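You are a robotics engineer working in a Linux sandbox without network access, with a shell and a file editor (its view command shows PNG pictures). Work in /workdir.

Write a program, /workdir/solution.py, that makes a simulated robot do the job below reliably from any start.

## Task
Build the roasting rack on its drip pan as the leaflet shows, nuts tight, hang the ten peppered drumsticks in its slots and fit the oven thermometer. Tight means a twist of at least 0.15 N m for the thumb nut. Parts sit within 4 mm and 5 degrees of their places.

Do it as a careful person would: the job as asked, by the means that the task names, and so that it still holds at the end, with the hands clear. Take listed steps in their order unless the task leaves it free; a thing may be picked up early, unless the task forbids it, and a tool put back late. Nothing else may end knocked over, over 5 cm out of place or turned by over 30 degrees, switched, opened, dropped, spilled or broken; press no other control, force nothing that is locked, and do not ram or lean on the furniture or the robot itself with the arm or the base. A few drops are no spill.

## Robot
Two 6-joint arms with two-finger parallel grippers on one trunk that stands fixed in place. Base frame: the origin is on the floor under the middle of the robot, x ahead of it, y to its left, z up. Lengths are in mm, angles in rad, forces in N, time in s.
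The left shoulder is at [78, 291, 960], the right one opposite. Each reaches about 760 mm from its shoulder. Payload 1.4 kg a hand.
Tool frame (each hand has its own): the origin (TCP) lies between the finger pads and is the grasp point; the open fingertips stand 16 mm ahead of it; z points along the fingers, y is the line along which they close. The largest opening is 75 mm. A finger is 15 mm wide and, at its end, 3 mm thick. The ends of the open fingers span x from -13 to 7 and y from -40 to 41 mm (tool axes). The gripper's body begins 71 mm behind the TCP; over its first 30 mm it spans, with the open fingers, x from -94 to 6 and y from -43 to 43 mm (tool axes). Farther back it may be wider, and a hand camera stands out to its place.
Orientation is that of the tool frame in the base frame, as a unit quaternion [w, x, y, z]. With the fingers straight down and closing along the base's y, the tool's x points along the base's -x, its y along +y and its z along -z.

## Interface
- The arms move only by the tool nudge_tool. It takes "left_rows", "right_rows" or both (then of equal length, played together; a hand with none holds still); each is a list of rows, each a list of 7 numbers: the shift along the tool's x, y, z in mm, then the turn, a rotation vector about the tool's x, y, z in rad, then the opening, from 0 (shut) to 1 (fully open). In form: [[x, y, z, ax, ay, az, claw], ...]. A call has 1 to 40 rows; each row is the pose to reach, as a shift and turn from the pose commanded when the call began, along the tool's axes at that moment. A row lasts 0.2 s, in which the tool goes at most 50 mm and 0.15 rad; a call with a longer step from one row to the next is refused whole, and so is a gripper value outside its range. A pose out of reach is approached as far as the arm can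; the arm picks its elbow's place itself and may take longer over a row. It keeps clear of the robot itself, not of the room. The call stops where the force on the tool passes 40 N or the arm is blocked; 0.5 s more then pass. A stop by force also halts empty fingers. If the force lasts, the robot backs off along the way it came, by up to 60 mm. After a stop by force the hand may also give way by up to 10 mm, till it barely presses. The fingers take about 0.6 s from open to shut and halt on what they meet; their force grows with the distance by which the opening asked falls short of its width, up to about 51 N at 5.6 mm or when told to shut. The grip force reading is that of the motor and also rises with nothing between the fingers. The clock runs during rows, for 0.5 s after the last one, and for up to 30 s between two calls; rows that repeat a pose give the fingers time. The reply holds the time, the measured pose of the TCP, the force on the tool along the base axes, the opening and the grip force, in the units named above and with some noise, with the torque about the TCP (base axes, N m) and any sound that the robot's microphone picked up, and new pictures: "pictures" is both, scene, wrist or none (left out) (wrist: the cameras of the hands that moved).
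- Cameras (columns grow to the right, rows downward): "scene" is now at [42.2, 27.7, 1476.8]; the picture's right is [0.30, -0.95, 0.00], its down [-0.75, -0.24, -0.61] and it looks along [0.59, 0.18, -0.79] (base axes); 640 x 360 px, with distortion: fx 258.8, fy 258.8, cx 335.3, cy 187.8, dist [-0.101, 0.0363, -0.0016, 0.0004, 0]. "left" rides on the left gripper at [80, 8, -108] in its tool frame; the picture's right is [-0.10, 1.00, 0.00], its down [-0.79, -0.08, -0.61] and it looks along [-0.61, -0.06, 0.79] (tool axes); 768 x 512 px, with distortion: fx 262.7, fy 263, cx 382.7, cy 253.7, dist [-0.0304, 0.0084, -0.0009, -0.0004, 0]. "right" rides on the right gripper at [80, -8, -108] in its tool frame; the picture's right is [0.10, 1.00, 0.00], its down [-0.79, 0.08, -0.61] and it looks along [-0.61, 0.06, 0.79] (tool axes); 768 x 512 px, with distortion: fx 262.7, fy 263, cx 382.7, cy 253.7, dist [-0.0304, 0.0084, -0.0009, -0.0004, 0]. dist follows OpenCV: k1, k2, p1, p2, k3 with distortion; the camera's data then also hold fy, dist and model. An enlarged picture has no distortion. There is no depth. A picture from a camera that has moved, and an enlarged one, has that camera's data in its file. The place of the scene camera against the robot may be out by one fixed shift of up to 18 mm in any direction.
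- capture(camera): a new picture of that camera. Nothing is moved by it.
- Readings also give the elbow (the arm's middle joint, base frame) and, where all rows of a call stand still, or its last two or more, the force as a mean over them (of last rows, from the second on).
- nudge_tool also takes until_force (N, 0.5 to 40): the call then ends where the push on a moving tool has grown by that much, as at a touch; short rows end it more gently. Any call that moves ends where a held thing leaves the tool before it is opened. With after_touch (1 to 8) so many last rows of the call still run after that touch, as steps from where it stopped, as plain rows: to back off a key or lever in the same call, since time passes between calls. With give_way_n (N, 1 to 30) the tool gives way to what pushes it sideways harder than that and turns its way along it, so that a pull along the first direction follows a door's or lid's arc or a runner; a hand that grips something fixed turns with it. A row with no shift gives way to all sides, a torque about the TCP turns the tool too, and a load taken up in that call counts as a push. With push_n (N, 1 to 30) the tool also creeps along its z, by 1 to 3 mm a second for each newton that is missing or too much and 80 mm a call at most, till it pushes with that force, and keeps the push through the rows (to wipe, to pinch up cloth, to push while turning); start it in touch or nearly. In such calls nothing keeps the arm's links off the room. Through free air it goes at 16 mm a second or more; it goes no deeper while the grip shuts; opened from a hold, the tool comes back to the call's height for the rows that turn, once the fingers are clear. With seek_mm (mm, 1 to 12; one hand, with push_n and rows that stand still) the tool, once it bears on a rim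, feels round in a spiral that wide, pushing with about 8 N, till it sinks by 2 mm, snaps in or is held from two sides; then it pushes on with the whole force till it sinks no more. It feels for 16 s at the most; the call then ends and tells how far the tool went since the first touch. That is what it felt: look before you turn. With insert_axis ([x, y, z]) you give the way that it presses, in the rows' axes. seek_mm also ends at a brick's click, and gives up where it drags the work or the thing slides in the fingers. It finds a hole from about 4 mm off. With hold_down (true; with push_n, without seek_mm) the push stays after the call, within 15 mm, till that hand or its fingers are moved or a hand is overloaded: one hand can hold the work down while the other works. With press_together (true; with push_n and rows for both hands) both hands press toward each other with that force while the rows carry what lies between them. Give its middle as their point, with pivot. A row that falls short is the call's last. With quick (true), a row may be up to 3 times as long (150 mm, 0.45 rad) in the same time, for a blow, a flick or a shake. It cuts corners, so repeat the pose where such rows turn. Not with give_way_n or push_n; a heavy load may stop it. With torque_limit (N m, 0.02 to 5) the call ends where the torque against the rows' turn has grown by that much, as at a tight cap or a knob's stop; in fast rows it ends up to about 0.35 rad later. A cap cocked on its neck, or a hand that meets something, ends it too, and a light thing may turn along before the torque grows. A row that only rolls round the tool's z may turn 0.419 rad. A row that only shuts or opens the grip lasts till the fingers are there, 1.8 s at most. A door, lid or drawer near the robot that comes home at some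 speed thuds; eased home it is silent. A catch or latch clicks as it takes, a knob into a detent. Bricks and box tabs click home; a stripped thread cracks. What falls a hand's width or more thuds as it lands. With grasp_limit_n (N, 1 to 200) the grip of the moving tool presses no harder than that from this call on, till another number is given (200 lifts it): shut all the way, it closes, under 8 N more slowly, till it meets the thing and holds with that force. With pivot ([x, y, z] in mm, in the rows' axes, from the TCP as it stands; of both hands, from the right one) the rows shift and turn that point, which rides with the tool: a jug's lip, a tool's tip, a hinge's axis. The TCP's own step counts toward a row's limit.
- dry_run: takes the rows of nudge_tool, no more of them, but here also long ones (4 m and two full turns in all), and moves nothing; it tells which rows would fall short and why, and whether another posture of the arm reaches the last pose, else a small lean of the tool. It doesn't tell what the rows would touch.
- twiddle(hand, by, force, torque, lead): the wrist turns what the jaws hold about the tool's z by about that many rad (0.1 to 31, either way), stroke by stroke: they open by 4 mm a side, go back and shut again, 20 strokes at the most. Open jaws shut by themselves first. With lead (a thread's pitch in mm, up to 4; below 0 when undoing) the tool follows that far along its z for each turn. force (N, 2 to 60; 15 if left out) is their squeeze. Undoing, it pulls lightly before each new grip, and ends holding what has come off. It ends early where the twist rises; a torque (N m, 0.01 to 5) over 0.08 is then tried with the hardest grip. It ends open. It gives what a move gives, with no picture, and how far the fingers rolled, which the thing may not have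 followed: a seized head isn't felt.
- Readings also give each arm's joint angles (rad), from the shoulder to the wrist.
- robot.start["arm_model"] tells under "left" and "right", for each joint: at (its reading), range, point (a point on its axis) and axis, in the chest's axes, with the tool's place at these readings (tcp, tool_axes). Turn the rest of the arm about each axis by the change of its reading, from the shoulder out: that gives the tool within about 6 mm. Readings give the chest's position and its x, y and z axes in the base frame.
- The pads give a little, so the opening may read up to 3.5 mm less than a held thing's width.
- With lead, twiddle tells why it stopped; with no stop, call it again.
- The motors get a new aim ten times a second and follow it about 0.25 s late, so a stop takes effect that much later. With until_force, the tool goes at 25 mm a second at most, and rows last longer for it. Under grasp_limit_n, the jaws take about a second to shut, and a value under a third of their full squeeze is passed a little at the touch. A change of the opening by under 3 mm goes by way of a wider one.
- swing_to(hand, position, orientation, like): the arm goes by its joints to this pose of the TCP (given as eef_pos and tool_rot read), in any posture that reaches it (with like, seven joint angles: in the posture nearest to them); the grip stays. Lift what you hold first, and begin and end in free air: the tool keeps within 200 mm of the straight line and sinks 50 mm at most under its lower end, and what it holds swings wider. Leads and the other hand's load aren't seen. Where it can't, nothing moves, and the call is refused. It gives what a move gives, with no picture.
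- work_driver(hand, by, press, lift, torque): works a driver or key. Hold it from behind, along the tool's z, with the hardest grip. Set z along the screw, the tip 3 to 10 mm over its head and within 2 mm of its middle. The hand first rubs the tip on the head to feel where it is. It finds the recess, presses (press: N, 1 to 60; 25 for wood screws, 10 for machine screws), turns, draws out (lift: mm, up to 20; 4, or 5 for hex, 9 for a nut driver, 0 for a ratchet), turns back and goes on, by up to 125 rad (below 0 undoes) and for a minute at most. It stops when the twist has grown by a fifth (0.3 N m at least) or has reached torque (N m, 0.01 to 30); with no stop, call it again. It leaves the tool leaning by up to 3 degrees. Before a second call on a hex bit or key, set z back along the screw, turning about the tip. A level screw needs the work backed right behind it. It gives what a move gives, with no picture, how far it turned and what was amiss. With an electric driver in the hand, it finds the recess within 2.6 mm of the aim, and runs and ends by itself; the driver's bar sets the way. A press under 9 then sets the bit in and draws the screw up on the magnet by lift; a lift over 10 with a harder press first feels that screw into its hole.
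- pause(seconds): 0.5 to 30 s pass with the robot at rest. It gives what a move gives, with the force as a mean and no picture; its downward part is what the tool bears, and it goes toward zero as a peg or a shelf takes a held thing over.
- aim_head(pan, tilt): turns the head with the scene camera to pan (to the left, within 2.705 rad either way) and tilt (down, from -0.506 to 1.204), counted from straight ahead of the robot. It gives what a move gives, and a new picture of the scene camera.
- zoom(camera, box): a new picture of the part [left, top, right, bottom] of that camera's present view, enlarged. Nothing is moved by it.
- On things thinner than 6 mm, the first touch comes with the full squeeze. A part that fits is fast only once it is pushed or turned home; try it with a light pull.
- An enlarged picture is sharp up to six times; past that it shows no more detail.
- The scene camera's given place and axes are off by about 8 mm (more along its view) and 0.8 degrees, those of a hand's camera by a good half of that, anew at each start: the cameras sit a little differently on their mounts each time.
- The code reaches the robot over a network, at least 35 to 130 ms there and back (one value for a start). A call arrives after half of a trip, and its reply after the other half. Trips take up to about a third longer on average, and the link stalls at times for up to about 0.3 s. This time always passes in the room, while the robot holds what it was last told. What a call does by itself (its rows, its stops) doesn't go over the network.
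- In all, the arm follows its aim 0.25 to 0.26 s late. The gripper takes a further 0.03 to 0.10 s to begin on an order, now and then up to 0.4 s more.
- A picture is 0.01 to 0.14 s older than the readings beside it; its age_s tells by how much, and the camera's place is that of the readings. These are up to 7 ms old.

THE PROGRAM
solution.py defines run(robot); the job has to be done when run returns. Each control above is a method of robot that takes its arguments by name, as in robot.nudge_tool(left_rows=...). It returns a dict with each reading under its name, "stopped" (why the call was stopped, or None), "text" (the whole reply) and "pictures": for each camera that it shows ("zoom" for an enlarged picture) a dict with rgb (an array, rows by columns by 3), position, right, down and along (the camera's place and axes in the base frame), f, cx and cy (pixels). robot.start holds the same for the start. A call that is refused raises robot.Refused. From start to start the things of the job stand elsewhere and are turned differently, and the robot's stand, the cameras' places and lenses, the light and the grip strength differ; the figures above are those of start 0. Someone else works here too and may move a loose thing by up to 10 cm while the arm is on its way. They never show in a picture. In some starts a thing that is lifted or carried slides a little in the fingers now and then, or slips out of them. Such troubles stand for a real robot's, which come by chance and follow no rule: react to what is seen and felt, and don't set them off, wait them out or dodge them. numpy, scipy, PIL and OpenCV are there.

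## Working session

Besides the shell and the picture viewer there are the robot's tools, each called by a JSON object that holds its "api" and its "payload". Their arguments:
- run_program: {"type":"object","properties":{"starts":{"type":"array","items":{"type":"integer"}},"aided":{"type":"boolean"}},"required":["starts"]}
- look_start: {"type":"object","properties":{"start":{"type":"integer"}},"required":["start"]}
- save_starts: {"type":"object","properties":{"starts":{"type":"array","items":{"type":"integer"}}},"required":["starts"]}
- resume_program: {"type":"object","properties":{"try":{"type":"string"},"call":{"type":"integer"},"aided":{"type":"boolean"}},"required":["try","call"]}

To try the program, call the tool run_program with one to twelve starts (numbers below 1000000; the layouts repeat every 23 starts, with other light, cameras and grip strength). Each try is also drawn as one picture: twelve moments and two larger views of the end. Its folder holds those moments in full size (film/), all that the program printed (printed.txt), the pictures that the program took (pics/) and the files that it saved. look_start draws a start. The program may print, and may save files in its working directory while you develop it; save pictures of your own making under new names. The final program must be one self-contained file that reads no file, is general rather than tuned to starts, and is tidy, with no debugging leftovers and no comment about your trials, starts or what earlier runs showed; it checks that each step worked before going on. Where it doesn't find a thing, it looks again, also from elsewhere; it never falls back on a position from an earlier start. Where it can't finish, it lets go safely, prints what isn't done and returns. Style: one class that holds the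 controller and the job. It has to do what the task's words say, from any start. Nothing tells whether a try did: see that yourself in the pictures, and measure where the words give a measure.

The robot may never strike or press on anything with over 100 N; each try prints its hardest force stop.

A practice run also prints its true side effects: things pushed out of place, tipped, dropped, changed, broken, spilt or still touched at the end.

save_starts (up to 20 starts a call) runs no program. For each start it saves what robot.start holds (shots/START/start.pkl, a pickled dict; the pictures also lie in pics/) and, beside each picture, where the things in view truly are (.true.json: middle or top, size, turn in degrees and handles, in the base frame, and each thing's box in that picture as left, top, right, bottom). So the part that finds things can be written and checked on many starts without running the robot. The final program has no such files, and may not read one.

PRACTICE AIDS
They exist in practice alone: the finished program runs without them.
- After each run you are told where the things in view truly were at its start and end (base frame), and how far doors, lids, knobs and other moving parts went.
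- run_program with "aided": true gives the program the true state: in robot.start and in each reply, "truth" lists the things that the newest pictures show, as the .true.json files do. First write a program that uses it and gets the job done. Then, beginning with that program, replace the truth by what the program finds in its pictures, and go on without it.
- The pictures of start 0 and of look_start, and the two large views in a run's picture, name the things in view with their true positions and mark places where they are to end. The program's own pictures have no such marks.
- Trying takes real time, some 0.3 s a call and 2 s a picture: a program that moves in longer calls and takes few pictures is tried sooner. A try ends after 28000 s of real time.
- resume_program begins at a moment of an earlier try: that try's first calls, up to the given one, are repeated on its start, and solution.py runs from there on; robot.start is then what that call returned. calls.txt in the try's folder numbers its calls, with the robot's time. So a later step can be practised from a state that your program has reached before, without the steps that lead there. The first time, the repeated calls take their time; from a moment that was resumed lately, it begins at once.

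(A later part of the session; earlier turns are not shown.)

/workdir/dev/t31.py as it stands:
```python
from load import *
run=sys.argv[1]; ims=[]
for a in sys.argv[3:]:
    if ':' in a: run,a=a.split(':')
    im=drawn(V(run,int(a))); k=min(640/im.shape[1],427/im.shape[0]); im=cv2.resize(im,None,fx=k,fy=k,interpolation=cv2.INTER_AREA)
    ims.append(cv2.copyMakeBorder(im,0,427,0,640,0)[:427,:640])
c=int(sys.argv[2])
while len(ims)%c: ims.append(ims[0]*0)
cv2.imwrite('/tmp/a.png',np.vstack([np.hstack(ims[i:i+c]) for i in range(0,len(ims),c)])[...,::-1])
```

```bash
cd /workdir/runs; sed -n 8,48p 017_start27/log.txt | cut -c1-200; tail -25 017_start27/log.txt | cut -c1-250
```

```text
[14 16s] stock drumstick [-140.5 -234.1  768.1] t93 y88 [  -3.9 -233.4  768.2] t93 y87 [ -63.2 -233.6  768.2] t93 y94 [-143.8  229.6  768.4] t93 y-86 [ 132.6 -233.   768.2] t93 y87 [  73.5 -233.   768
[14 16s] stock leg [ -33.9 -401.6  897.7] t1 y133 [  30.4 -400.9  897.8] t0 y-112 [  30.6 -336.1  897.8] t0 y110 [ -34.  -336.6  897.8] t0 y134
[14 16s] stock post [ 115.5 -367.2  817.9] t0 y179
[14 16s] stock thermometer [213.6 145.8 762.9] t77 y94
[17 52s]   look left 282 0.74 [-13.5  -3.6  -4.6] [-1.9 -1.2  2. ]
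[19 56s]   look left 242 0.75 [-2.5 -0.2 -0.3] [-0.5 -0.2 -0.2]
[21 60s]   look left 416 0.79 [-0.7  2.6  0.4] [-0.1 -0.   0.1]
[23 64s]   look left 156 0.80 [0.1 0.4 2.2] [ 0.2 -0.2 -0.2]
[25 67s]   look left 248 0.73 [-0.5 -0.8  0.6] [-0.3  0.1 -0.1]
[25 67s]   look left 325 0.93 [0.4 1.6 3.1] [-0.   0.2  0.4]
[25 67s] gains left [ 97. 100. 100.]
[29 77s]   look right 253 0.78 [-10.    7.6   0.9] [ 0.4 -1.5  2. ]
[31 81s]   look right 250 0.76 [-3.3 -2.2 -0.8] [-0.1  0.2  0.3]
[33 85s]   look right 394 0.79 [-1.   1.4 -0.6] [-0.   0.2 -0.2]
[35 89s]   look right 209 0.84 [-0.   0.1  1.1] [-0.2 -0.3  0.2]
[37 93s]   look right 313 0.75 [ 0.4 -1.2  0.7] [-0.  -0.2 -0.2]
[39 96s]   look right 266 0.83 [0.  0.2 0.3] [ 0.  -0.1  0. ]
[39 96s]   look right 394 0.94 [-1.7  1.  -0.3] [ 0.1 -0.2  0.4]
[39 96s] gains right [125. 100. 103.]
[40 102s] leaflet [223. -52.]
[40 102s] STEP leg (np.float64(143.0), np.float64(45.0), 754.0)
[40 102s] PICK right leg [  30.4 -400.9  897.8] t0 y-112 at 115.0 d6 h-1 l20 r0 -> [-143.  -45.  754.] t0 h90 l20 r0
[42 107s]   look right 184 0.63 [ 1.8 -0.5  0.6] [ 0.5 -0.3  0.2]
[43 107s]   close True [  44.  -388.8  893.3] t4 y90
[43 107s]   picked False right [  26.9 -401.7  928.5] F [-5.5  0.7  0.6] w 27.5
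[43 107s] PICK right leg [ -33.9 -401.6  897.7] t1 y133 at 115.0 d6 h0 l20 r0 -> [-143.  -45.  754.] t0 h90 l20 r0
[45 110s]   look right 178 0.64 [ 0.2 -0.   0.6] [ 0.1 -0.1  0. ]
[46 110s]   close True [ -34.5 -401.4  898.5] t0 y142
[50 118s]   picked True right [ -37.1 -399.9  941.5] F [-1.  -1.1 -4.1] w 11.3
[52 124s]   look right 186 0.83 [ 0.1 -0.9 -0.4] [-0.3 -0.1 -0.1]
[53 124s]   hold 40 0.43 [-0.5  0.3 -0.4] [-0.1 -0.4 -0.3] w 11.3 tilt 0.5
[54 124s]   mouth 62 0.67 [-0.4  0.3 -1. ]
[58 135s]   settle 3 [0.3 0.7 1.1]
[59 137s]   plumb 29>18 aim [-143.4  -44.7] from [ 0.3  0.7 30.2] to [-1.7 -0.4 19.1] F [0. 0. 1.]
[60 138s]   plumb 18>6 aim [-143.4  -44.7] from [-1.7 -0.4 19.1] to [-2.  -0.2  5.5] F [ 0. -0.  1.]
[61 139s]   plumb 6>-6 aim [-143.4  -44.7] from [-2.  -0.2  5.5] to [-1.9  0.   1.3] F [ 0. -0.  7.]
[64 143s] PICK left leg [-143.  -45.  902.] t0 y0 at 115.0 d6 h-90 l29 r0 -> [143.  45. 754.] t0 h0 l29 r0
[67 154s]   look left 206 0.77 [ 0.5  1.5 -1.6] [0.4 0.1 0.1]
[68 154s]   close True [-142.9  -44.8  902. ] t0 y178
[72 164s]   picked True left [-141.7  -41.9  945.3] F [ 0.2  0.7 -3.8] w 11.3
[74 168s]   look left 95 0.75 [ 0.2  0.4 -0.4] [ 0.1 -0.1  0.1]
                                                             ~~~~~~~^^^^^^^^^^^
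  File "solution.py", line 2165, in steps
    if not s.done(kind,place): s.insist(s.fit,kind,place)
                               ~~~~~~~~^^^^^^^^^^^^^^^^^^
  File "solution.py", line 2002, in insist
    return step(*arguments)
  File "solution.py", line 2102, in fit
    s.tag=kind.name; s.say('STEP',kind.name,place); RackBuilder.fit(s,kind,place)
                                                    ~~~~~~~~~~~~~~~^^^^^^^^^^^^^^
  File "solution.py", line 1985, in fit
    self.push_in(kind, shifted(goal, THREAD_LENGTH * UP) if kind is NUT else goal)
    ~~~~~~~~~~~~^^^^^^^^^^^^^^^^^^^^^^^^^^^^^^^^^^^^^^^^^^^^^^^^^^^^^^^^^^^^^^^^^^
  File "solution.py", line 1914, in push_in
    hand, tool = self.bring(kind, goal)
                 ~~~~~~~~~~^^^^^^^^^^^^
  File "solution.py", line 1756, in bring
    move = self.next_move(kind, goal)
  File "solution.py", line 1596, in next_move
    return self.clearing_move(parts)
           ~~~~~~~~~~~~~~~~~~^^^^^^^
  File "solution.py", line 1610, in clearing_move
    raise Trouble("no %s is within reach" % blocked[0].kind.name)
<run_path>.Trouble: no leg is within reach

[184 361s] END real 1069 cpu 68
```

```bash
cd /workdir/dev; python t31.py 017_start27 2 42 43 017_start41:43 017_start41:45 017_start41:55 017_start41:57
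```

```text
(no output)
```

View /tmp/a.png

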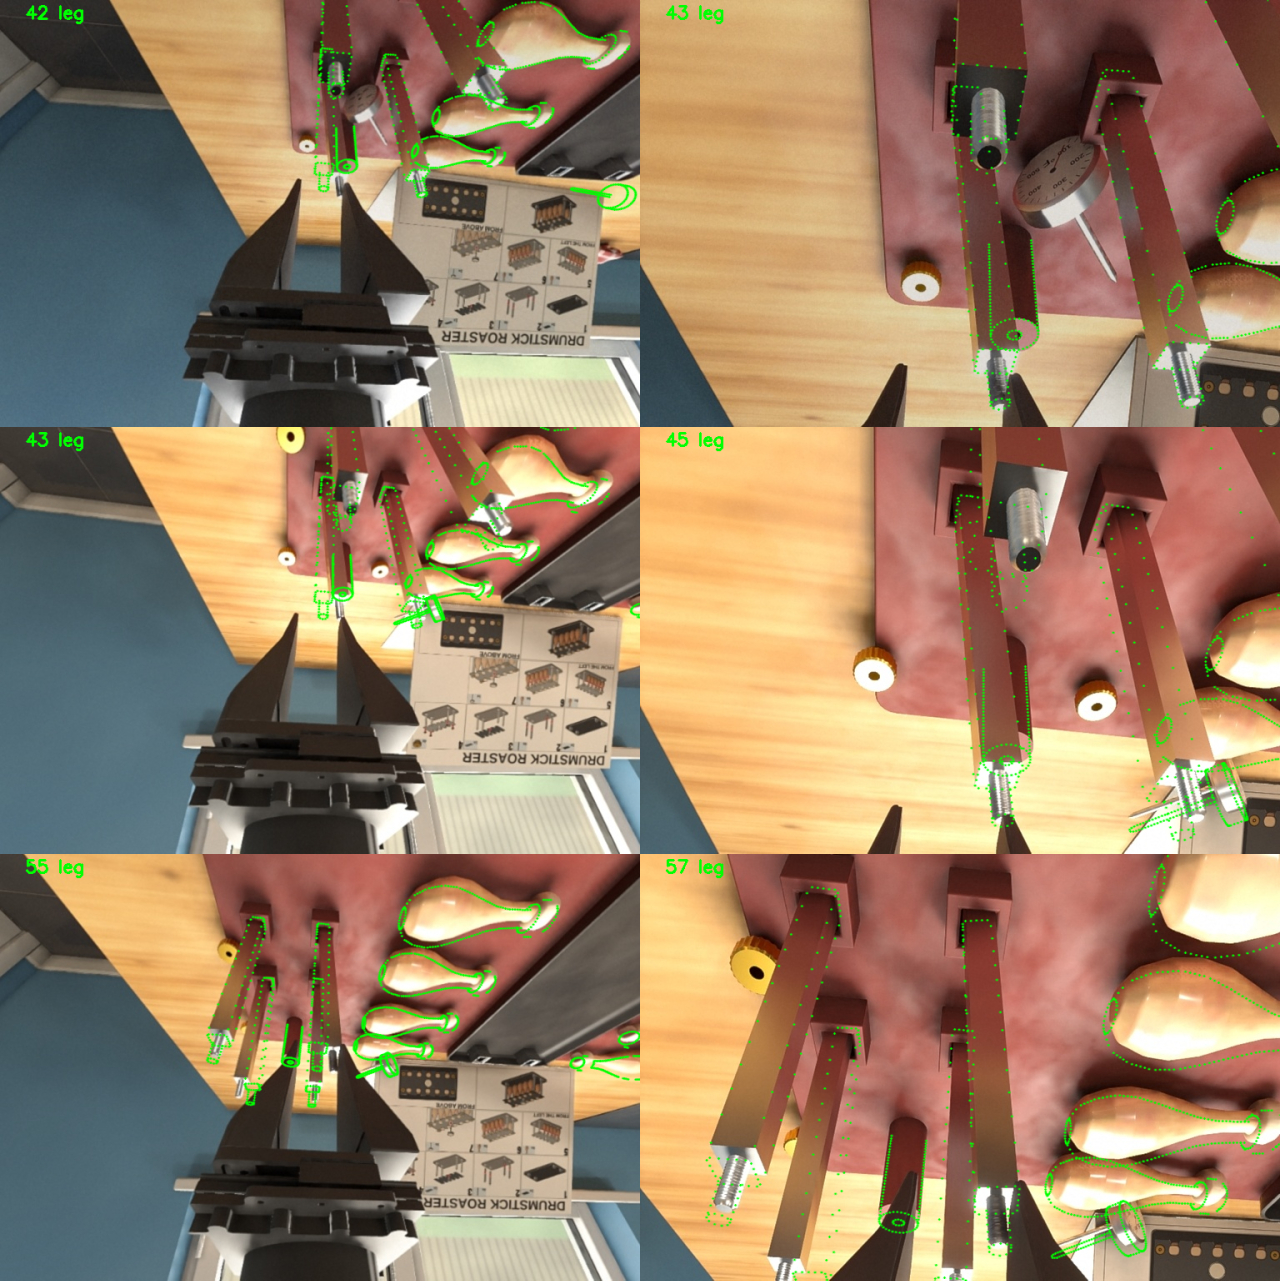

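```bash
cd /workdir/runs; grep -v "  site" 017_start27/log.txt | sed -n '/^\[164/,/Traceback/p' | cut -c1-230 | head -30; echo; grep -v "  site" 017_start41/log.txt | sed -n '/^\[180/,/Traceback/p' | cut -c1-230 | head -60
```

```text
[164 339s]   plumb 6>-6 aim [-143.7   43.9] from [-2.3  1.5  6.4] to [-1.9  2.7  1.7] F [2. 0. 6.]
[168 343s]   look right 191 0.77 [-0.5 -0.3 -0.6] [-0.2 -0.1  0.1]
[169 343s]   fitted leg right 63 0.81 [-143.6   44.1  754.6] off [0.1 0.2 0.6] [-0.  0.  0.] TRUE [([-143.0, 45.0, 837.0], -1.0, 0)]
[169 343s] STEP leg (np.float64(-143.0), np.float64(-45.0), 754.0)
[169 343s] PICK right leg [  44.  -388.8  893.3] t4 y90 at 115.0 d6 h0 l20 r-4 -> [-143.  -45.  754.] t0 h90 l20 r0
[172 350s]   look right 102 0.55 [0.4 1.2 0.2] [ 0.3 -0.1 -0.2]
[174 353s] RECOVER <run_path>.Trouble: a leg is no longer where it was ['insist', 'fit', 'fit', 'push_in', 'bring', 'pick_up', 'pick_up', 'close_look', 'close_look']
[175 357s] STEP leg (np.float64(-143.0), np.float64(-45.0), 754.0)
[184 361s] stock leg [ 207.7 -114.7  745.7] t90 y84
[184 361s] RECOVER <run_path>.Trouble: no leg is within reach ['insist', 'fit', 'fit', 'push_in', 'bring', 'next_move', 'clearing_move']
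[184 361s] STEP leg (np.float64(-143.0), np.float64(-45.0), 754.0)
[184 361s] RECOVER <run_path>.Trouble: no leg is within reach ['insist', 'fit', 'fit', 'push_in', 'bring', 'next_move', 'clearing_move']
[184 361s] STEP leg (np.float64(-143.0), np.float64(-45.0), 754.0)
[184 361s] RECOVER <run_path>.Trouble: no leg is within reach ['insist', 'fit', 'fit', 'push_in', 'bring', 'next_move', 'clearing_move']
[184 361s] STEP leg (np.float64(-143.0), np.float64(-45.0), 754.0)
[184 361s] RECOVER <run_path>.Trouble: no leg is within reach ['insist', 'fit', 'fit', 'push_in', 'bring', 'next_move', 'clearing_move']
[184 361s] STEP leg (np.float64(-143.0), np.float64(-45.0), 754.0)
[184 361s] RECOVER <run_path>.Trouble: no leg is within reach ['insist', 'fit', 'fit', 'push_in', 'bring', 'next_move', 'clearing_move']
[184 361s] STEP leg (np.float64(-143.0), np.float64(-45.0), 754.0)
[184 361s] RECOVER <run_path>.Trouble: no leg is within reach ['insist', 'fit', 'fit', 'push_in', 'bring', 'next_move', 'clearing_move']
[184 361s] STEP leg (np.float64(-143.0), np.float64(-45.0), 754.0)
[184 361s] RECOVER <run_path>.Trouble: no leg is within reach ['insist', 'fit', 'fit', 'push_in', 'bring', 'next_move', 'clearing_move']
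[184 361s] Traceback (most recent call last):

[180 342s]   settle 3 [-0.7  2.  -0. ]
[181 344s]   plumb 29>18 aim [-143.6   44.1] from [-0.7  2.  29.1] to [ 0.5  3.9 20.2] F [2. 4. 2.]
[182 345s]   plumb 18>6 aim [-143.6   44.1] from [ 0.5  3.9 20.2] to [-1.   4.4  7.8] F [0. 0. 1.]
[183 346s]   plumb 6>-6 aim [-143.6   44.1] from [-1.   4.4  7.8] to [-1.2  4.8  2.6] F [2. 3. 7.]
[187 350s]   look right 193 0.74 [-1.2 -0.2 -0.7] [-0.2 -0.   0.1]
[188 350s]   fitted leg right 48 0.73 [-143.3   43.5  754.5] off [ 0.  -0.   0.5] [-0.1  0.  -0.4] TRUE [([-143.0, 45.0, 837.0], -1.0, 0)]
[188 350s] STEP leg (np.float64(-143.0), np.float64(-45.0), 754.0)
[188 350s] PICK right thermometer [ 192.1 -188.5  762. ] t92 y137 at 8.0 d11 h-42 l12 r30 -> [ -57. -556.  762.] t90 h-29 l9 r0
[191 362s]   look right UNMATCHED
[192 362s]   close True [ 189.9 -187.3  756.7] t89 y136
[195 371s]   settle 2 [-0.   0.7 -1. ]
[197 375s]   picked True right [ 231.3 -231.5  845. ] F [-0.3 -0.9 -3. ] w 3.2
[200 380s]   look right UNMATCHED
[204 387s] RECOVER <run_path>.Trouble: no leg is within reach ['insist', 'fit', 'fit', 'push_in', 'bring', 'next_move', 'clearing_move']
[205 390s] STEP leg (np.float64(-143.0), np.float64(-45.0), 754.0)
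[205 390s] RECOVER <run_path>.Trouble: no leg is within reach ['insist', 'fit', 'fit', 'push_in', 'bring', 'next_move', 'clearing_move']
[205 390s] STEP leg (np.float64(-143.0), np.float64(-45.0), 754.0)
[205 390s] RECOVER <run_path>.Trouble: no leg is within reach ['insist', 'fit', 'fit', 'push_in', 'bring', 'next_move', 'clearing_move']
[205 390s] STEP leg (np.float64(-143.0), np.float64(-45.0), 754.0)
[205 390s] RECOVER <run_path>.Trouble: no leg is within reach ['insist', 'fit', 'fit', 'push_in', 'bring', 'next_move', 'clearing_move']
[205 390s] STEP leg (np.float64(-143.0), np.float64(-45.0), 754.0)
[205 390s] RECOVER <run_path>.Trouble: no leg is within reach ['insist', 'fit', 'fit', 'push_in', 'bring', 'next_move', 'clearing_move']
[205 390s] STEP leg (np.float64(-143.0), np.float64(-45.0), 754.0)
[205 390s] RECOVER <run_path>.Trouble: no leg is within reach ['insist', 'fit', 'fit', 'push_in', 'bring', 'next_move', 'clearing_move']
[205 390s] STEP leg (np.float64(-143.0), np.float64(-45.0), 754.0)
[205 390s] RECOVER <run_path>.Trouble: no leg is within reach ['insist', 'fit', 'fit', 'push_in', 'bring', 'next_move', 'clearing_move']
[205 390s] STEP leg (np.float64(-143.0), np.float64(-45.0), 754.0)
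[205 390s] RECOVER <run_path>.Trouble: no leg is within reach ['insist', 'fit', 'fit', 'push_in', 'bring', 'next_move', 'clearing_move']
[205 390s] Traceback (most recent call last):
```

```bash
cd /workdir/runs; grep -v "  site" 017_start32/log.txt | sed -n '8,120p' | cut -c1-170 | grep -v "settle"
```

```text
[14 16s] stock post [ 115.  -367.4  817.9] t0 y81
[14 16s] stock thermometer 
[17 46s]   look left 282 0.78 [28.6 -4.2 -3.9] [-0.1 -2.3 -0.8]
[19 50s]   look left 235 0.76 [-6.3  0.  -1.6] [ 0.   0.4 -0. ]
[21 55s]   look left 394 0.82 [1.9 1.3 0.7] [-0.1 -0.3 -0. ]
[23 59s]   look left 178 0.74 [0.1 0.1 0.7] [ 0.1 -0.1 -0.2]
[25 62s]   look left 283 0.74 [-0.6 -0.2  0.4] [-0.3  0.2 -0. ]
[25 62s]   look left 329 0.94 [2.7 0.1 2.5] [ 0.2 -0.2  0. ]
[25 62s] gains left [103. 100. 106.]
[29 72s]   look right 269 0.79 [25.3 21.4 -9.3] [ 2.2 -1.2  2.3]
[31 76s]   look right 266 0.72 [-0.4 -4.3 -0.8] [0.6 0.1 0.3]
[33 81s]   look right 338 0.76 [ 0.5 -4.2  0.5] [-0.   0.1 -0.3]
[35 85s]   look right 173 0.77 [ 0.1 -0.1  5.2] [-0.2 -0.5  0.6]
[37 88s]   look right 250 0.81 [-1.1  0.9  1.8] [0.4 0.3 0.1]
[37 88s]   look right 332 0.95 [-0.4 -3.2  4.3] [-0.2 -0.1 -0. ]
[37 88s] gains right [125. 100. 106.]
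[38 94s] leaflet [271. -64.]
[38 94s] STEP leg (np.float64(143.0), np.float64(45.0), 754.0)
[38 94s] PICK right leg [ -35.7 -335.   897.8] t0 y75 at 115.0 d6 h0 l19 r0 -> [-143.  -45.  754.] t0 h0 l20 r0
[40 98s]   look right 214 0.68 [ 1.  -0.6  1.4] [ 0.3 -0.4 -0.2]
[41 98s]   close True [ -36.2 -334.8  898. ] t0 y86
[47 114s]   picked True right [ -39.  -331.9  940. ] F [-0.7 -0.6 -4. ] w 10.8
[49 116s]   look right 366 0.80 [ 2.4 -3.1 -1.6] [-0.6  0.  -0.1]
[50 116s]   hold 65 0.87 [0.4 0.3 0.3] [-0.1 -0.7  0. ] w 10.8 tilt 1.1
[51 116s]   mouth 61 0.66 [ 0.4  0.3 -1.9]
[56 129s]   plumb 29>18 aim [-142.6  -44.7] from [ 0.1 -0.4 29.3] to [-1.2 -0.2 17.5] F [-2.  1.  1.]
[57 130s]   plumb 18>6 aim [-142.6  -44.7] from [-1.2 -0.2 17.5] to [-1.8  0.6  6.4] F [-1.  0.  1.]
[58 132s]   plumb 6>-6 aim [-142.6  -44.7] from [-1.8  0.6  6.4] to [-1.4  0.3  1.2] F [1. 3. 7.]
[61 136s] PICK left leg [-143.  -45.  902.] t0 y0 at 115.0 d6 h-90 l40 r0 -> [143.  45. 754.] t0 h0 l40 r0
[64 147s]   look left 218 0.75 [ 0.6  0.4 -1.2] [0.3 0.1 0.1]
[65 147s]   close True [-143.   -43.2  900.8] t0 y149
[69 156s]   picked True left [-144.7  -38.6  944.2] F [ 1.9 -1.2 -3.8] w 11.2
[71 161s]   look left 69 0.73 [0.3 2.  0.7] [ 0.5 -0.1 -0.1]
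[72 161s]   hold 41 0.49 [-0.4  0.8  0.8] [0.1 0.1 0.3] w 11.2 tilt 0.6
[73 161s]   mouth 62 0.67 [ 1.5  0.3 -1.3]
[78 174s]   plumb 29>18 aim [144.5  45.3] from [ 0.3 -0.3 31.9] to [ 5.1 -1.8 26.8] F [11. -6.  4.]
[83 185s]   plumb 29>18 aim [143.8  45.2] from [ 2.   1.2 27.6] to [ 6.4 -1.3 26.6] F [11. -5.  4.]
[87 194s]   plumb 29>18 aim [143.6  45.2] from [ 0.3  0.  28. ] to [ 4.5 -1.6 27.4] F [ 3. -2.  2.]
[92 205s]   plumb 29>18 aim [145.7  45.1] from [-0.3  1.9 27.7] to [ 3.1  0.  26.9] F [13. -6.  4.]
[96 214s]   plumb 29>18 aim [145.7  45. ] from [ 0.3  0.  27.6] to [ 5.2 -2.1 26.9] F [10. -5.  3.]
[99 220s]   plumb 29>18 aim [143.8  45.8] from [-0.1 -0.1 29. ] to [ 3.4 -0.9 28.2] F [ 5. -3.  2.]
[102 223s]   look left 72 0.77 [-0.3  0.  -0.1] [ 0. -0. -0.]
[103 223s]   hold 36 0.40 [-3.4 -0.5 -5.3] [ 0.2  0.2 -0.1] w 11.2 tilt 0.6
[104 223s]   mouth 65 0.71 [ 1.7  0.4 -1.4]
[109 236s]   plumb 29>18 aim [143.4  44.5] from [-3.3  0.1 27.6] to [-3.1  0.1 21.2] F [ 5. -2.  0.]
[110 237s]   plumb 18>6 aim [143.4  44.5] from [-3.1  0.1 21.2] to [-2.9  0.2  9. ] F [ 5. -3.  1.]
[111 238s]   plumb 6>-6 aim [143.4  44.5] from [-2.9  0.2  9. ] to [-2.4 -0.3  7.5] F [ 7. -4.  8.]
[115 244s]   look left 83 0.61 [-0.4  0.9 -0.6] [-0.   0.1  0.2]
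[116 244s]   fitted leg left 46 0.59 [143.1  45.1 753.3] off [-1.6 -0.3 -0.7] [-0.1  0.1 -0.1] TRUE [([143.0, 45.0, 837.0], 0.0, 0)]
[116 244s] STEP leg (np.float64(143.0), np.float64(-45.0), 754.0)
[116 244s] PICK right leg [  29.4 -335.1  897.8] t0 y75 at 115.0 d6 h0 l49 r0 -> [143. -45. 754.] t0 h0 l50 r0
[119 256s]   look right 160 0.67 [0.9 0.  0.6] [ 0.2 -0.2  0.2]
[120 256s]   close True [  29.  -334.8  898. ] t0 y65
[126 270s]   picked True right [  24.6 -332.2  939.7] F [-4.3 -0.9 -4.3] w 11.2
[129 274s]   look right UNMATCHED
[130 274s]   hold 31 0.50 [ 1.9 -0.2 -0.3] [-1.9  0.3 -1.8] w 11.2 tilt 1.0
[132 277s]   mouth 180 0.73 [0. 0. 0.]
[137 290s]   plumb 29>18 aim [143. -45.] from [ 0.9  1.5 32.9] to [ 2.7  0.7 19.9] F [11.  8.  2.]
[138 291s]   plumb 18>6 aim [143. -45.] from [ 2.7  0.7 19.9] to [12.9  2.3 15.6] F [3. 2. 2.]
[143 303s]   plumb 29>18 aim [143. -45.] from [-0.4 -1.2 31. ] to [ 1.3 -1.4 24.3] F [3. 2. 2.]
[148 314s]   plumb 29>18 aim [143.2 -44.9] from [-1.1 -1.6 20.6] to [ 2.2 -0.8 20.2] F [11.  8.  2.]
[149 316s]   plumb 18>6 aim [143.2 -44.9] from [ 2.2 -0.8 20.2] to [12.6  2.  17.7] F [1. 2. 3.]
[154 327s]   plumb 29>18 aim [143.  -44.8] from [ 0.5 -0.6 30.5] to [ 1.6 -1.7 20.5] F [9. 8. 1.]
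[155 329s]   plumb 18>6 aim [143.  -44.8] from [ 1.6 -1.7 20.5] to [11.1  3.8 21. ] F [13.  9.  3.]
[160 340s]   plumb 29>18 aim [142.2 -44.6] from [ 1.2 -1.3 30.7] to [ 1.5 -0.4 21.2] F [3. 1. 0.]
[161 342s]   plumb 18>6 aim [142.2 -44.6] from [ 1.5 -0.4 21.2] to [11.8  5.9 20. ] F [3. 2. 2.]
[166 354s]   plumb 29>18 aim [142.4 -44.6] from [-0.4  1.5 30. ] to [ 2.7 -1.  24.7] F [ 3.  3. -0.]
[170 358s]   look right UNMATCHED
[171 358s]   hold 26 0.42 [ 2.1  0.1 -3.5] [ 0.   2.9 -0. ] w 11.2 tilt 2.8
[173 361s]   mouth 178 0.70 [0. 0. 0.]
[178 374s]   plumb 29>18 aim [142.1 -44.8] from [-0.5  0.2 27.5] to [ 1.7  1.5 23.4] F [ 1. -0.  2.]
[183 385s]   plumb 29>18 aim [142.9 -44.7] from [-1.2  0.5 30. ] to [ 1.6 -0.5 22.3] F [6. 5. 1.]
[188 396s]   plumb 29>18 aim [143.1 -44.7] from [ 0.2  1.1 32.6] to [ 2.   0.4 21.2] F [-7. -4.  1.]
[189 398s]   plumb 18>6 aim [143.1 -44.7] from [ 2.   0.4 21.2] to [ 8.6  3.2 16.8] F [2. 1. 3.]
[194 409s]   plumb 29>18 aim [143.1 -44.8] from [-1.8  1.4 28.1] to [ 0.9  0.9 24.9] F [-5. -2.  1.]
[199 421s]   plumb 29>18 aim [143.  -44.7] from [ 0.4  1.1 32.5] to [ 0.6 -1.1 23.4] F [0. 2. 2.]
[204 432s]   plumb 29>18 aim [144.5 -45.2] from [ 0.8  0.9 31.8] to [ 4.2  0.7 22.6] F [12.  6.  3.]
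[208 437s]   look right UNMATCHED
[209 437s]   hold 27 0.47 [ 0.3  0.1 -0.5] [-0.   0.7 -0. ] w 11.2 tilt 0.8
[211 440s]   mouth 173 0.73 [0. 0. 0.]
[215 449s]   plumb 29>18 aim [144.5 -45.3] from [-0.  -0.2 29.9] to [ 3.3  0.8 21.9] F [2. 3. 2.]
[219 458s]   plumb 29>18 aim [142.8 -44.8] from [-0.2 -0.3 27.5] to [ 0.8 -1.  22.2] F [-0.  0.  2.]
[224 470s]   plumb 29>18 aim [140.8 -45.3] from [-0.7  0.9 30. ] to [ 2.3 -0.3 22. ] F [1. 2. 2.]
[227 476s]   plumb 29>18 aim [145.2 -46.3] from [ 0.3  0.3 28.1] to [ 3.2  1.  22.3] F [4. 3. 3.]
[232 487s]   plumb 29>18 aim [140.9 -45.6] from [-1.   0.5 27.2] to [ 2.5  0.2 26.4] F [-0.  1.  2.]
[237 498s]   plumb 29>18 aim [143.7 -44.7] from [-1.2 -0.3 24.8] to [ 2.8 -0.9 24.1] F [3. 3. 2.]
[241 503s]   look right UNMATCHED
```

```bash
cd /workdir/dev; python t31.py 017_start32 2 71 72 73 128 130 131; ls ../runs/017_start32/v | sed -n 30,60p | tr '\n' ' '
```

```text
0128.pkl 0130.pkl 0131.pkl 0169.pkl 0171.pkl 0172.pkl 0207.pkl 0209.pkl 0210.pkl 0240.pkl 0242.pkl 0243.pkl 0276.pkl 0277.pkl 0278.pkl 0309.pkl 0310.pkl 0311.pkl 0343.pkl 0344.pkl 0345.pkl 
```

View /tmp/a.png

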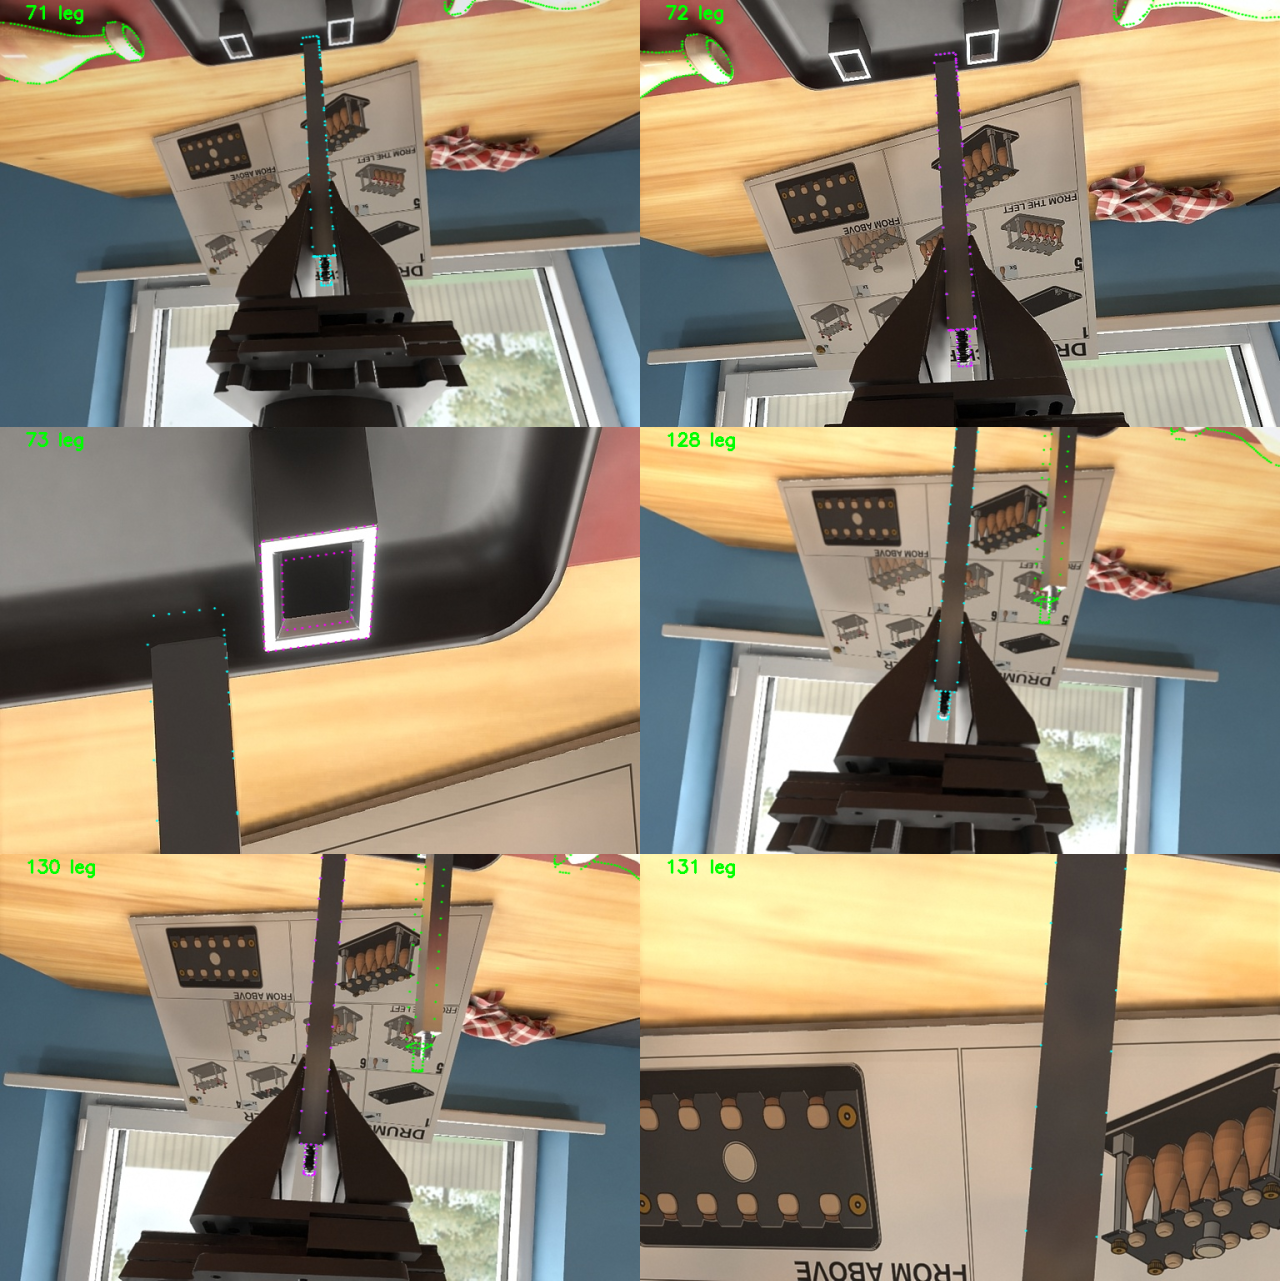

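```bash
cd /workdir/runs; grep -v "  site\|settle\|look " 017_start31/log.txt | sed -n '/STEP plate/,$p' | cut -c1-190 | head -75
```

```text
[268 511s] STEP plate (0, 0, 907.0)
[271 518s] PICK left plate [ -0.9 362.2 763.5] t0 y37 at 16.0 d6 h0 l29 r0 -> [  0.   0. 907.] t0 h0 l29 r0
[274 522s]   close True [ -1.3 362.3 763.6] t0 y166
[278 530s]   picked True left [ -5.6 358.4 827.9] F [ 0.   0.3 -6.6] w 22.1
[282 537s]   plate 103 0.94 [  0.2  -2.3 946.6] [-0.1  0.1 -1.1] moved [ 2.2 -1.7 -1.9] [ 0.2 -0.4 -0.8] top 23.8
[284 540s]   plate 104 0.92 [ -0.9   2.6 930.9] [0.3 0.2 0. ] moved [ 0.3  1.6 -2.2] [0.3 0.2 0.1] top 8.7
[286 542s]   plate 106 0.94 [  0.2   0.7 926.9] [-0.1  0.2 -0.2] moved [ 0.4 -0.1 -0.7] [ 0.  -0.1  0. ] top 4.5
[288 545s]   plate 109 0.96 [ -0.1  -0.3 928.8] [0.1 0.  0.1] moved [-0.1 -0.4 -0.5] [ 0.   0.1 -0. ] top 5.9
[289 547s]   plumb 5>-7 aim [-0.1 -0.4] from [-0.   0.1  6.3] to [-0.7 -0.8 -3.3] F [ 6. -6. -1.]
[290 547s]   plate 109 0.97 [ -0.5  -0.9 919.9] [-0.  -0.2  0.1] moved [0.2 0.3 0.7] [-0.1 -0.1  0. ] top -2.5
[293 552s]   plate 108 0.96 [ -0.1  -0.2 929. ] [-0.1  0.1  0.1] moved [ 0.2 -0.1 -0.3] [0.1 0.  0. ] top 6.4
[295 554s]   plate 107 0.95 [ -0.6   0.  926.9] [-0.  -0.4 -0. ] moved [ 0.4 -0.1  0.5] [-0.1 -0.1  0. ] top 4.9
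[297 557s]   plate 106 0.94 [  0.    0.7 930. ] [ 0.1  0.1 -0.3] moved [-0.3  0.2 -0.3] [ 0.   0.1 -0.1] top 7.2
[299 560s]   plate 106 0.94 [  0.6   0.4 925.8] [-0.   0.2  0. ] moved [-0.2  0.  -0.2] [-0.  -0.1 -0.1] top 3.4
[300 562s]   plumb 5>-7 aim [-0.2  0.4] from [ 0.8 -0.1  3. ] to [-1.8  0.8 -3.6] F [ 7. -7.  2.]
[301 562s]   plate 107 0.96 [ -1.7   0.9 919.6] [-0.1 -0.3  0.1] moved [ 0.3 -0.3  0.4] [0.1 0.1 0. ] top -2.6
[304 566s]   plate 105 0.94 [ -1.1   0.5 927.8] [-0.2 -0.2 -0. ] moved [-0.1  0.3 -0. ] [-0.  -0.1 -0.1] top 5.3
[305 568s]   plumb 5>-7 aim [-0.8  0.5] from [-0.3  0.   4.8] to [-2.2  1.4 -3.6] F [ 7. -5.  0.]
[306 568s]   plate 103 0.92 [ -2.8   1.6 919.3] [-0.2 -0.3 -0. ] moved [ 0.3 -0.2 -0. ] [-0.1 -0.   0.1] top -2.9
[309 572s]   plate 105 0.93 [ -0.9   0.5 928.2] [ 0.3  0.2 -0.1] moved [-0.4  0.1 -0.5] [0.2 0.1 0. ] top 6.0
[311 575s]   plate 106 0.94 [ -0.5   0.2 927.2] [-0.1  0.1 -0. ] moved [0.1 0.2 0.3] [ 0.  0. -0.] top 4.5
[313 578s]   plate 108 0.96 [ -0.7  -1.2 928.4] [ 0.1 -0.1 -0.1] moved [-0.5  0.   0.1] [-0.   0.   0.1] top 5.7
[315 581s]   plate 106 0.94 [ -0.7   0.3 927.7] [ 0.1  0.1 -0.2] moved [ 0.3 -0.1 -0.2] [-0.  -0.  -0.1] top 4.9
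[316 582s]   plumb 5>-7 aim [-0.2 -0.7] from [-0.6  0.9  4.9] to [-1.7  0.1 -3.4] F [ 7. -6.  1.]
[317 582s]   plate 105 0.94 [ -1.7  -0.8 920. ] [-0.2 -0.3 -0.3] moved [ 0.2 -0.2  0.6] [-0.   0.1  0. ] top -2.2
[320 587s]   plate 108 0.96 [  2.3  -0.8 927.5] [-0.1 -0.1 -0.1] moved [-0.4  0.1 -0.6] [ 0.   0.  -0.1] top 4.8
[322 590s]   plate 109 0.96 [  0.4  -0.3 928.5] [ 0.1  0.1 -0. ] moved [ 0.2 -0.1  0. ] [-0.  -0.   0.1] top 5.8
[324 592s]   plate 109 0.96 [  1.1  -1.  928.6] [-0.1  0.  -0.2] moved [ 0.   0.1 -0.2] [ 0.1  0.1 -0.1] top 5.8
[326 595s]   plate 109 0.96 [  1.1  -0.1 927.2] [0.  0.1 0.1] moved [-0.1  0.1 -0. ] [-0.  0. -0.] top 4.5
[327 597s]   plumb 5>-7 aim [ 1.1 -0.2] from [0.  0.2 4.2] to [-2.   0.3 -3.9] F [ 4. -2. -1.]
[328 597s]   plate 105 0.95 [ -0.6   0.3 919.8] [-0.2 -0.3  0.1] moved [0.3 0.2 0.7] [-0.  -0.1 -0.1] top -2.3
[331 602s]   plate 106 0.94 [  0.4   0.  927.8] [ 0.1 -0.3 -0.1] moved [-0.2 -0.3 -0.3] [ 0.1 -0.   0.1] top 5.6
[332 604s]   plumb 5>-7 aim [ 0.4 -0.8] from [0.  0.8 5.1] to [-0.5 -1.1 -2.7] F [ 8. -6. -0.]
[333 604s]   plate 107 0.96 [ -0.5  -1.4 920.4] [-0.  -0.3  0. ] moved [-0.3  0.5  0.4] [0.1 0.1 0.2] top -1.8
[336 608s]   plate 108 0.96 [ -1.2  -1.5 926.9] [0.2 0.1 0.2] moved [-0.3 -0.4 -0.8] [-0.1 -0.  -0.1] top 4.3
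[338 611s]   plate 107 0.95 [ -1.   -1.1 927.8] [-0.3 -0.1  0.1] moved [ 0.8 -0.2  0.3] [ 0. -0.  0.] top 5.3
[340 614s]   plate 107 0.95 [ -0.8   0.1 927.7] [ 0.1  0.2 -0.1] moved [-0.1 -0.1 -0.6] [-0.1 -0.  -0.1] top 5.1
[342 616s]   plate 106 0.94 [ -0.9   0.3 930. ] [-0.1 -0.1  0.2] moved [0.  0.2 0.3] [ 0.  -0.   0.1] top 7.4
[343 618s]   plumb 5>-7 aim [-1.1 -0.2] from [0.2 0.6 6.7] to [-1.8 -0.  -4. ] F [ 6. -6.  0.]
[344 618s]   plate 108 0.96 [ -3.   -0.4 919.6] [-0.1 -0.1  0.1] moved [-0.1 -0.1  0.3] [ 0.   0.1 -0.1] top -3.1
[345 620s]   plumb -7>-22 aim [-1.2 -0.3] from [-1.8 -0.  -4. ] to [ 7.7 -2.2 -5.8] F [ 4. -5.  9.]
[352 630s]   fitted plate scene 204 0.95 [  2.5  -1.5 921.9] off [ 2.5 -1.5 14.9] [-0.2  0.1  0.3] TRUE [([3.0, 0.0, 935.0], -90.0, 0)]
[353 636s]   aim_hand [  0.   0. 923.] left
[356 637s]   fitted plate left 156 0.88 [  2.4  -0.4 922.1] off [ 2.4 -0.4 15.1] [-0.4  0.   0.3] TRUE [([3.0, 0.0, 935.0], -90.0, 0)]
[356 637s] RECOVER <run_path>.Trouble: a plate sits 15.2 mm off its place ['insist', 'fit', 'fit', 'fit_plate', 'confirm']
[357 644s] STEP plate (0, 0, 907.0)
[359 645s] PICK left plate [  2.5  -1.5 921.9] t0 y68 at 16.0 d6 h-44 l30 r0 -> [  0.   0. 907.] t0 h-45 l29 r0
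[362 650s]   close True [  2.3  -1.2 922. ] t0 y111
[368 662s]   picked True left [ -0.3   3.3 986.5] F [-8.7  4.2 -8. ] w 22.1
[372 667s]   plate 100 0.94 [  0.3   1.5 949.4] [ 0.5 -0.2 -0.2] moved [ 1.7 -0.7 -1.2] [ 0.1 -0.5 -0.3] top 27.3
[374 670s]   plate 100 0.94 [ -1.2   2.3 931.1] [0.1 0.  0.3] moved [ 0.7 -0.2 -0.2] [-0.  -0.1  0. ] top 8.2
[376 673s]   plate 101 0.94 [  0.1   1.  931.5] [-0.2  0.1  0.2] moved [-0.1  0.2 -0.1] [-0.1  0.1 -0.1] top 9.0
[378 675s]   plate 99 0.95 [ -0.2   0.1 926.5] [0.1 0.1 0.2] moved [0.1 0.1 0.1] [-0.  -0.   0.1] top 3.8
[379 677s]   plumb 5>-7 aim [0.1 0.1] from [-0.3 -0.   3.4] to [ 4.6 -3.6 -3.7] F [ 3. -1.  3.]
[380 677s]   plate 103 0.96 [  4.8  -3.4 920.3] [-0.2 -0.2  0.2] moved [0.2 0.  0.9] [0.6 0.8 0.2] top -2.1
[383 682s]   plate 102 0.97 [  0.4  -0.4 928.1] [ 0.3  0.1 -0.2] moved [-0.2  0.4 -0.2] [0.2 0.1 0.1] top 5.5
[384 684s]   plumb 5>-7 aim [0.1 0.3] from [ 0.3 -0.8  5.3] to [ 1.7 -2.3 -2.7] F [ 5. -2.  4.]
[385 684s]   plate 102 0.96 [  1.9  -1.9 920.6] [ 0.1 -0.1 -0.1] moved [0.1 0.1 0.6] [0.2 0.2 0. ] top -2.1
[388 688s]   plate 100 0.93 [ -1.    0.5 927.3] [-0.1  0.  -0.1] moved [-0.3 -0.2 -0.4] [-0.1 -0.  -0.1] top 4.5
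[389 690s]   plumb 5>-7 aim [-0.8  0. ] from [-0.2  0.4  4.7] to [-1.2 -0.4 -4.4] F [ 4. -2.  2.]
[390 690s]   plate 105 0.97 [ -2.1  -0.6 918.4] [-0.   0.6 -0.2] moved [-0.1 -0.2  0.2] [0.4 0.5 0.1] top -3.0
[391 692s]   plumb -7>-22 aim [-0.9 -0.2] from [-1.2 -0.4 -4.4] to [-0.  -7.1 -9.8] F [ 7. -3.  7.]
[398 702s]   fitted plate scene 210 0.91 [  1.   -2.4 910.9] off [ 1.  -2.4  3.9] [-0.1  2.5  0.5] TRUE [([0.0, -2.0, 927.0], -89.0, 3)]
[399 707s]   aim_hand [  0.   0. 923.] left
[402 708s]   fitted plate left 156 0.90 [ -1.   -2.4 914.4] off [-1.  -2.4  7.4] [-0.4  3.1  0.8] TRUE [([0.0, -2.0, 927.0], -89.0, 3)]
[402 708s] RECOVER <run_path>.Trouble: a plate sits 4.7 mm off its place ['insist', 'fit', 'fit', 'fit_plate', 'confirm']
[403 715s] STEP plate (0, 0, 907.0)
[405 716s] PICK left plate [  1.   -2.4 910.9] t3 y3 at 16.0 d6 h-44 l28 r-1 -> [  0.   0. 907.] t0 h-45 l29 r0
[408 722s]   close True [  0.8  -2.1 911.5] t3 y-1
[414 734s]   picked True left [ -3.3  -1.  976.5] F [-10.7   6.8  -8.7] w 22.1
[418 740s]   plate 105 0.95 [ -1.9  -0.9 949.8] [ 0.1  0.5 -0.1] moved [ 0.5 -0.6  0.6] [-0.2 -0.1  0. ] top 28.0
[420 742s]   plate 101 0.94 [ -0.1   1.2 931.4] [0.  0.  0.3] moved [ 0.  -0.2  0.3] [ 0.  -0.  -0.1] top 8.5
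[422 745s]   plate 103 0.94 [ -0.4   0.8 930.2] [-0.1  0.1  0.2] moved [ 0.2  0.3 -0. ] [ 0.  -0.1  0.1] top 7.4
[424 748s]   plate 104 0.96 [ -0.8  -0.5 927.6] [ 0.1 -0.  -0.3] moved [-0.3 -0.2 -0.4] [-0. -0. -0.] top 4.8
[425 750s] TIME UP
```

```bash
cd /workdir/runs; for s in 23 24 28 30 33 35 39 40 31; do echo "== $s $(grep layout 017_start$s/log.txt | head -1)"; sed -n '1,/CHECKPOINT plate/p' 017_start$s/log.txt | awk '/STEP/{if(n)printf "%s plumbs=%d picks=%d | ", n,p,k; n=$4 $2; p=0;k=0} /plumb (29|5)>/{p++} /PICK/{k++} /RECOVER/{printf "<%s> ", substr($0,index($0,"Trouble")+9,40)} END{print n,p,k}' | cut -c1-600; done
```

```text
== 23 [0 0s] layout 0
leg99s] plumbs=1 picks=1 | leg141s] plumbs=2 picks=2 | leg231s] plumbs=1 picks=1 | leg275s] plumbs=5 picks=1 | plate356s] 1 1
== 24 [0 0s] layout 1
leg101s] plumbs=2 picks=2 | leg182s] plumbs=1 picks=1 | leg228s] plumbs=1 picks=1 | leg277s] plumbs=2 picks=1 | plate328s] 1 1
== 28 [0 0s] layout 5
leg101s] plumbs=2 picks=3 | <a pose is out of the left arm's reach ['> leg187s] plumbs=2 picks=2 | leg286s] plumbs=4 picks=1 | leg357s] plumbs=1 picks=1 | leg402s] plumbs=1 picks=1 | plate439s] 1 1
== 30 [0 0s] layout 7
leg104s] plumbs=22 picks=1 | leg366s] plumbs=5 picks=2 | leg497s] plumbs=1 picks=1 | leg544s] plumbs=1 picks=1 | plate582s] 1 1
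== 33 [0 0s] layout 10
<a pose is out of the right arm's reach [> leg99s] plumbs=1 picks=1 | leg152s] plumbs=2 picks=1 | leg196s] plumbs=2 picks=1 | leg249s] plumbs=1 picks=1 | leg293s] plumbs=1 picks=1 | plate330s] 1 1
== 35 [0 0s] layout 12
leg94s] plumbs=1 picks=1 | leg132s] plumbs=6 picks=1 | leg221s] plumbs=1 picks=1 | leg267s] plumbs=1 picks=1 | plate297s] 1 1
== 39 [0 0s] layout 16
leg95s] plumbs=2 picks=2 | leg174s] plumbs=1 picks=1 | leg213s] plumbs=1 picks=1 | leg253s] plumbs=1 picks=1 | plate284s] 1 1
== 40 [0 0s] layout 17
leg101s] plumbs=2 picks=2 | leg182s] plumbs=6 picks=1 | leg268s] plumbs=1 picks=1 | leg301s] plumbs=1 picks=1 | plate338s] 1 1
== 31 [0 0s] layout 8
leg92s] plumbs=3 picks=2 | leg187s] plumbs=19 picks=1 | leg436s] plumbs=1 picks=1 | leg475s] plumbs=1 picks=1 | <a plate sits 15.2 mm off its place ['ins> plate511s] plumbs=7 picks=1 | <a plate sits 4.7 mm off its place ['insi> plate644s] plumbs=3 picks=1 | plate715s] 0 1
```

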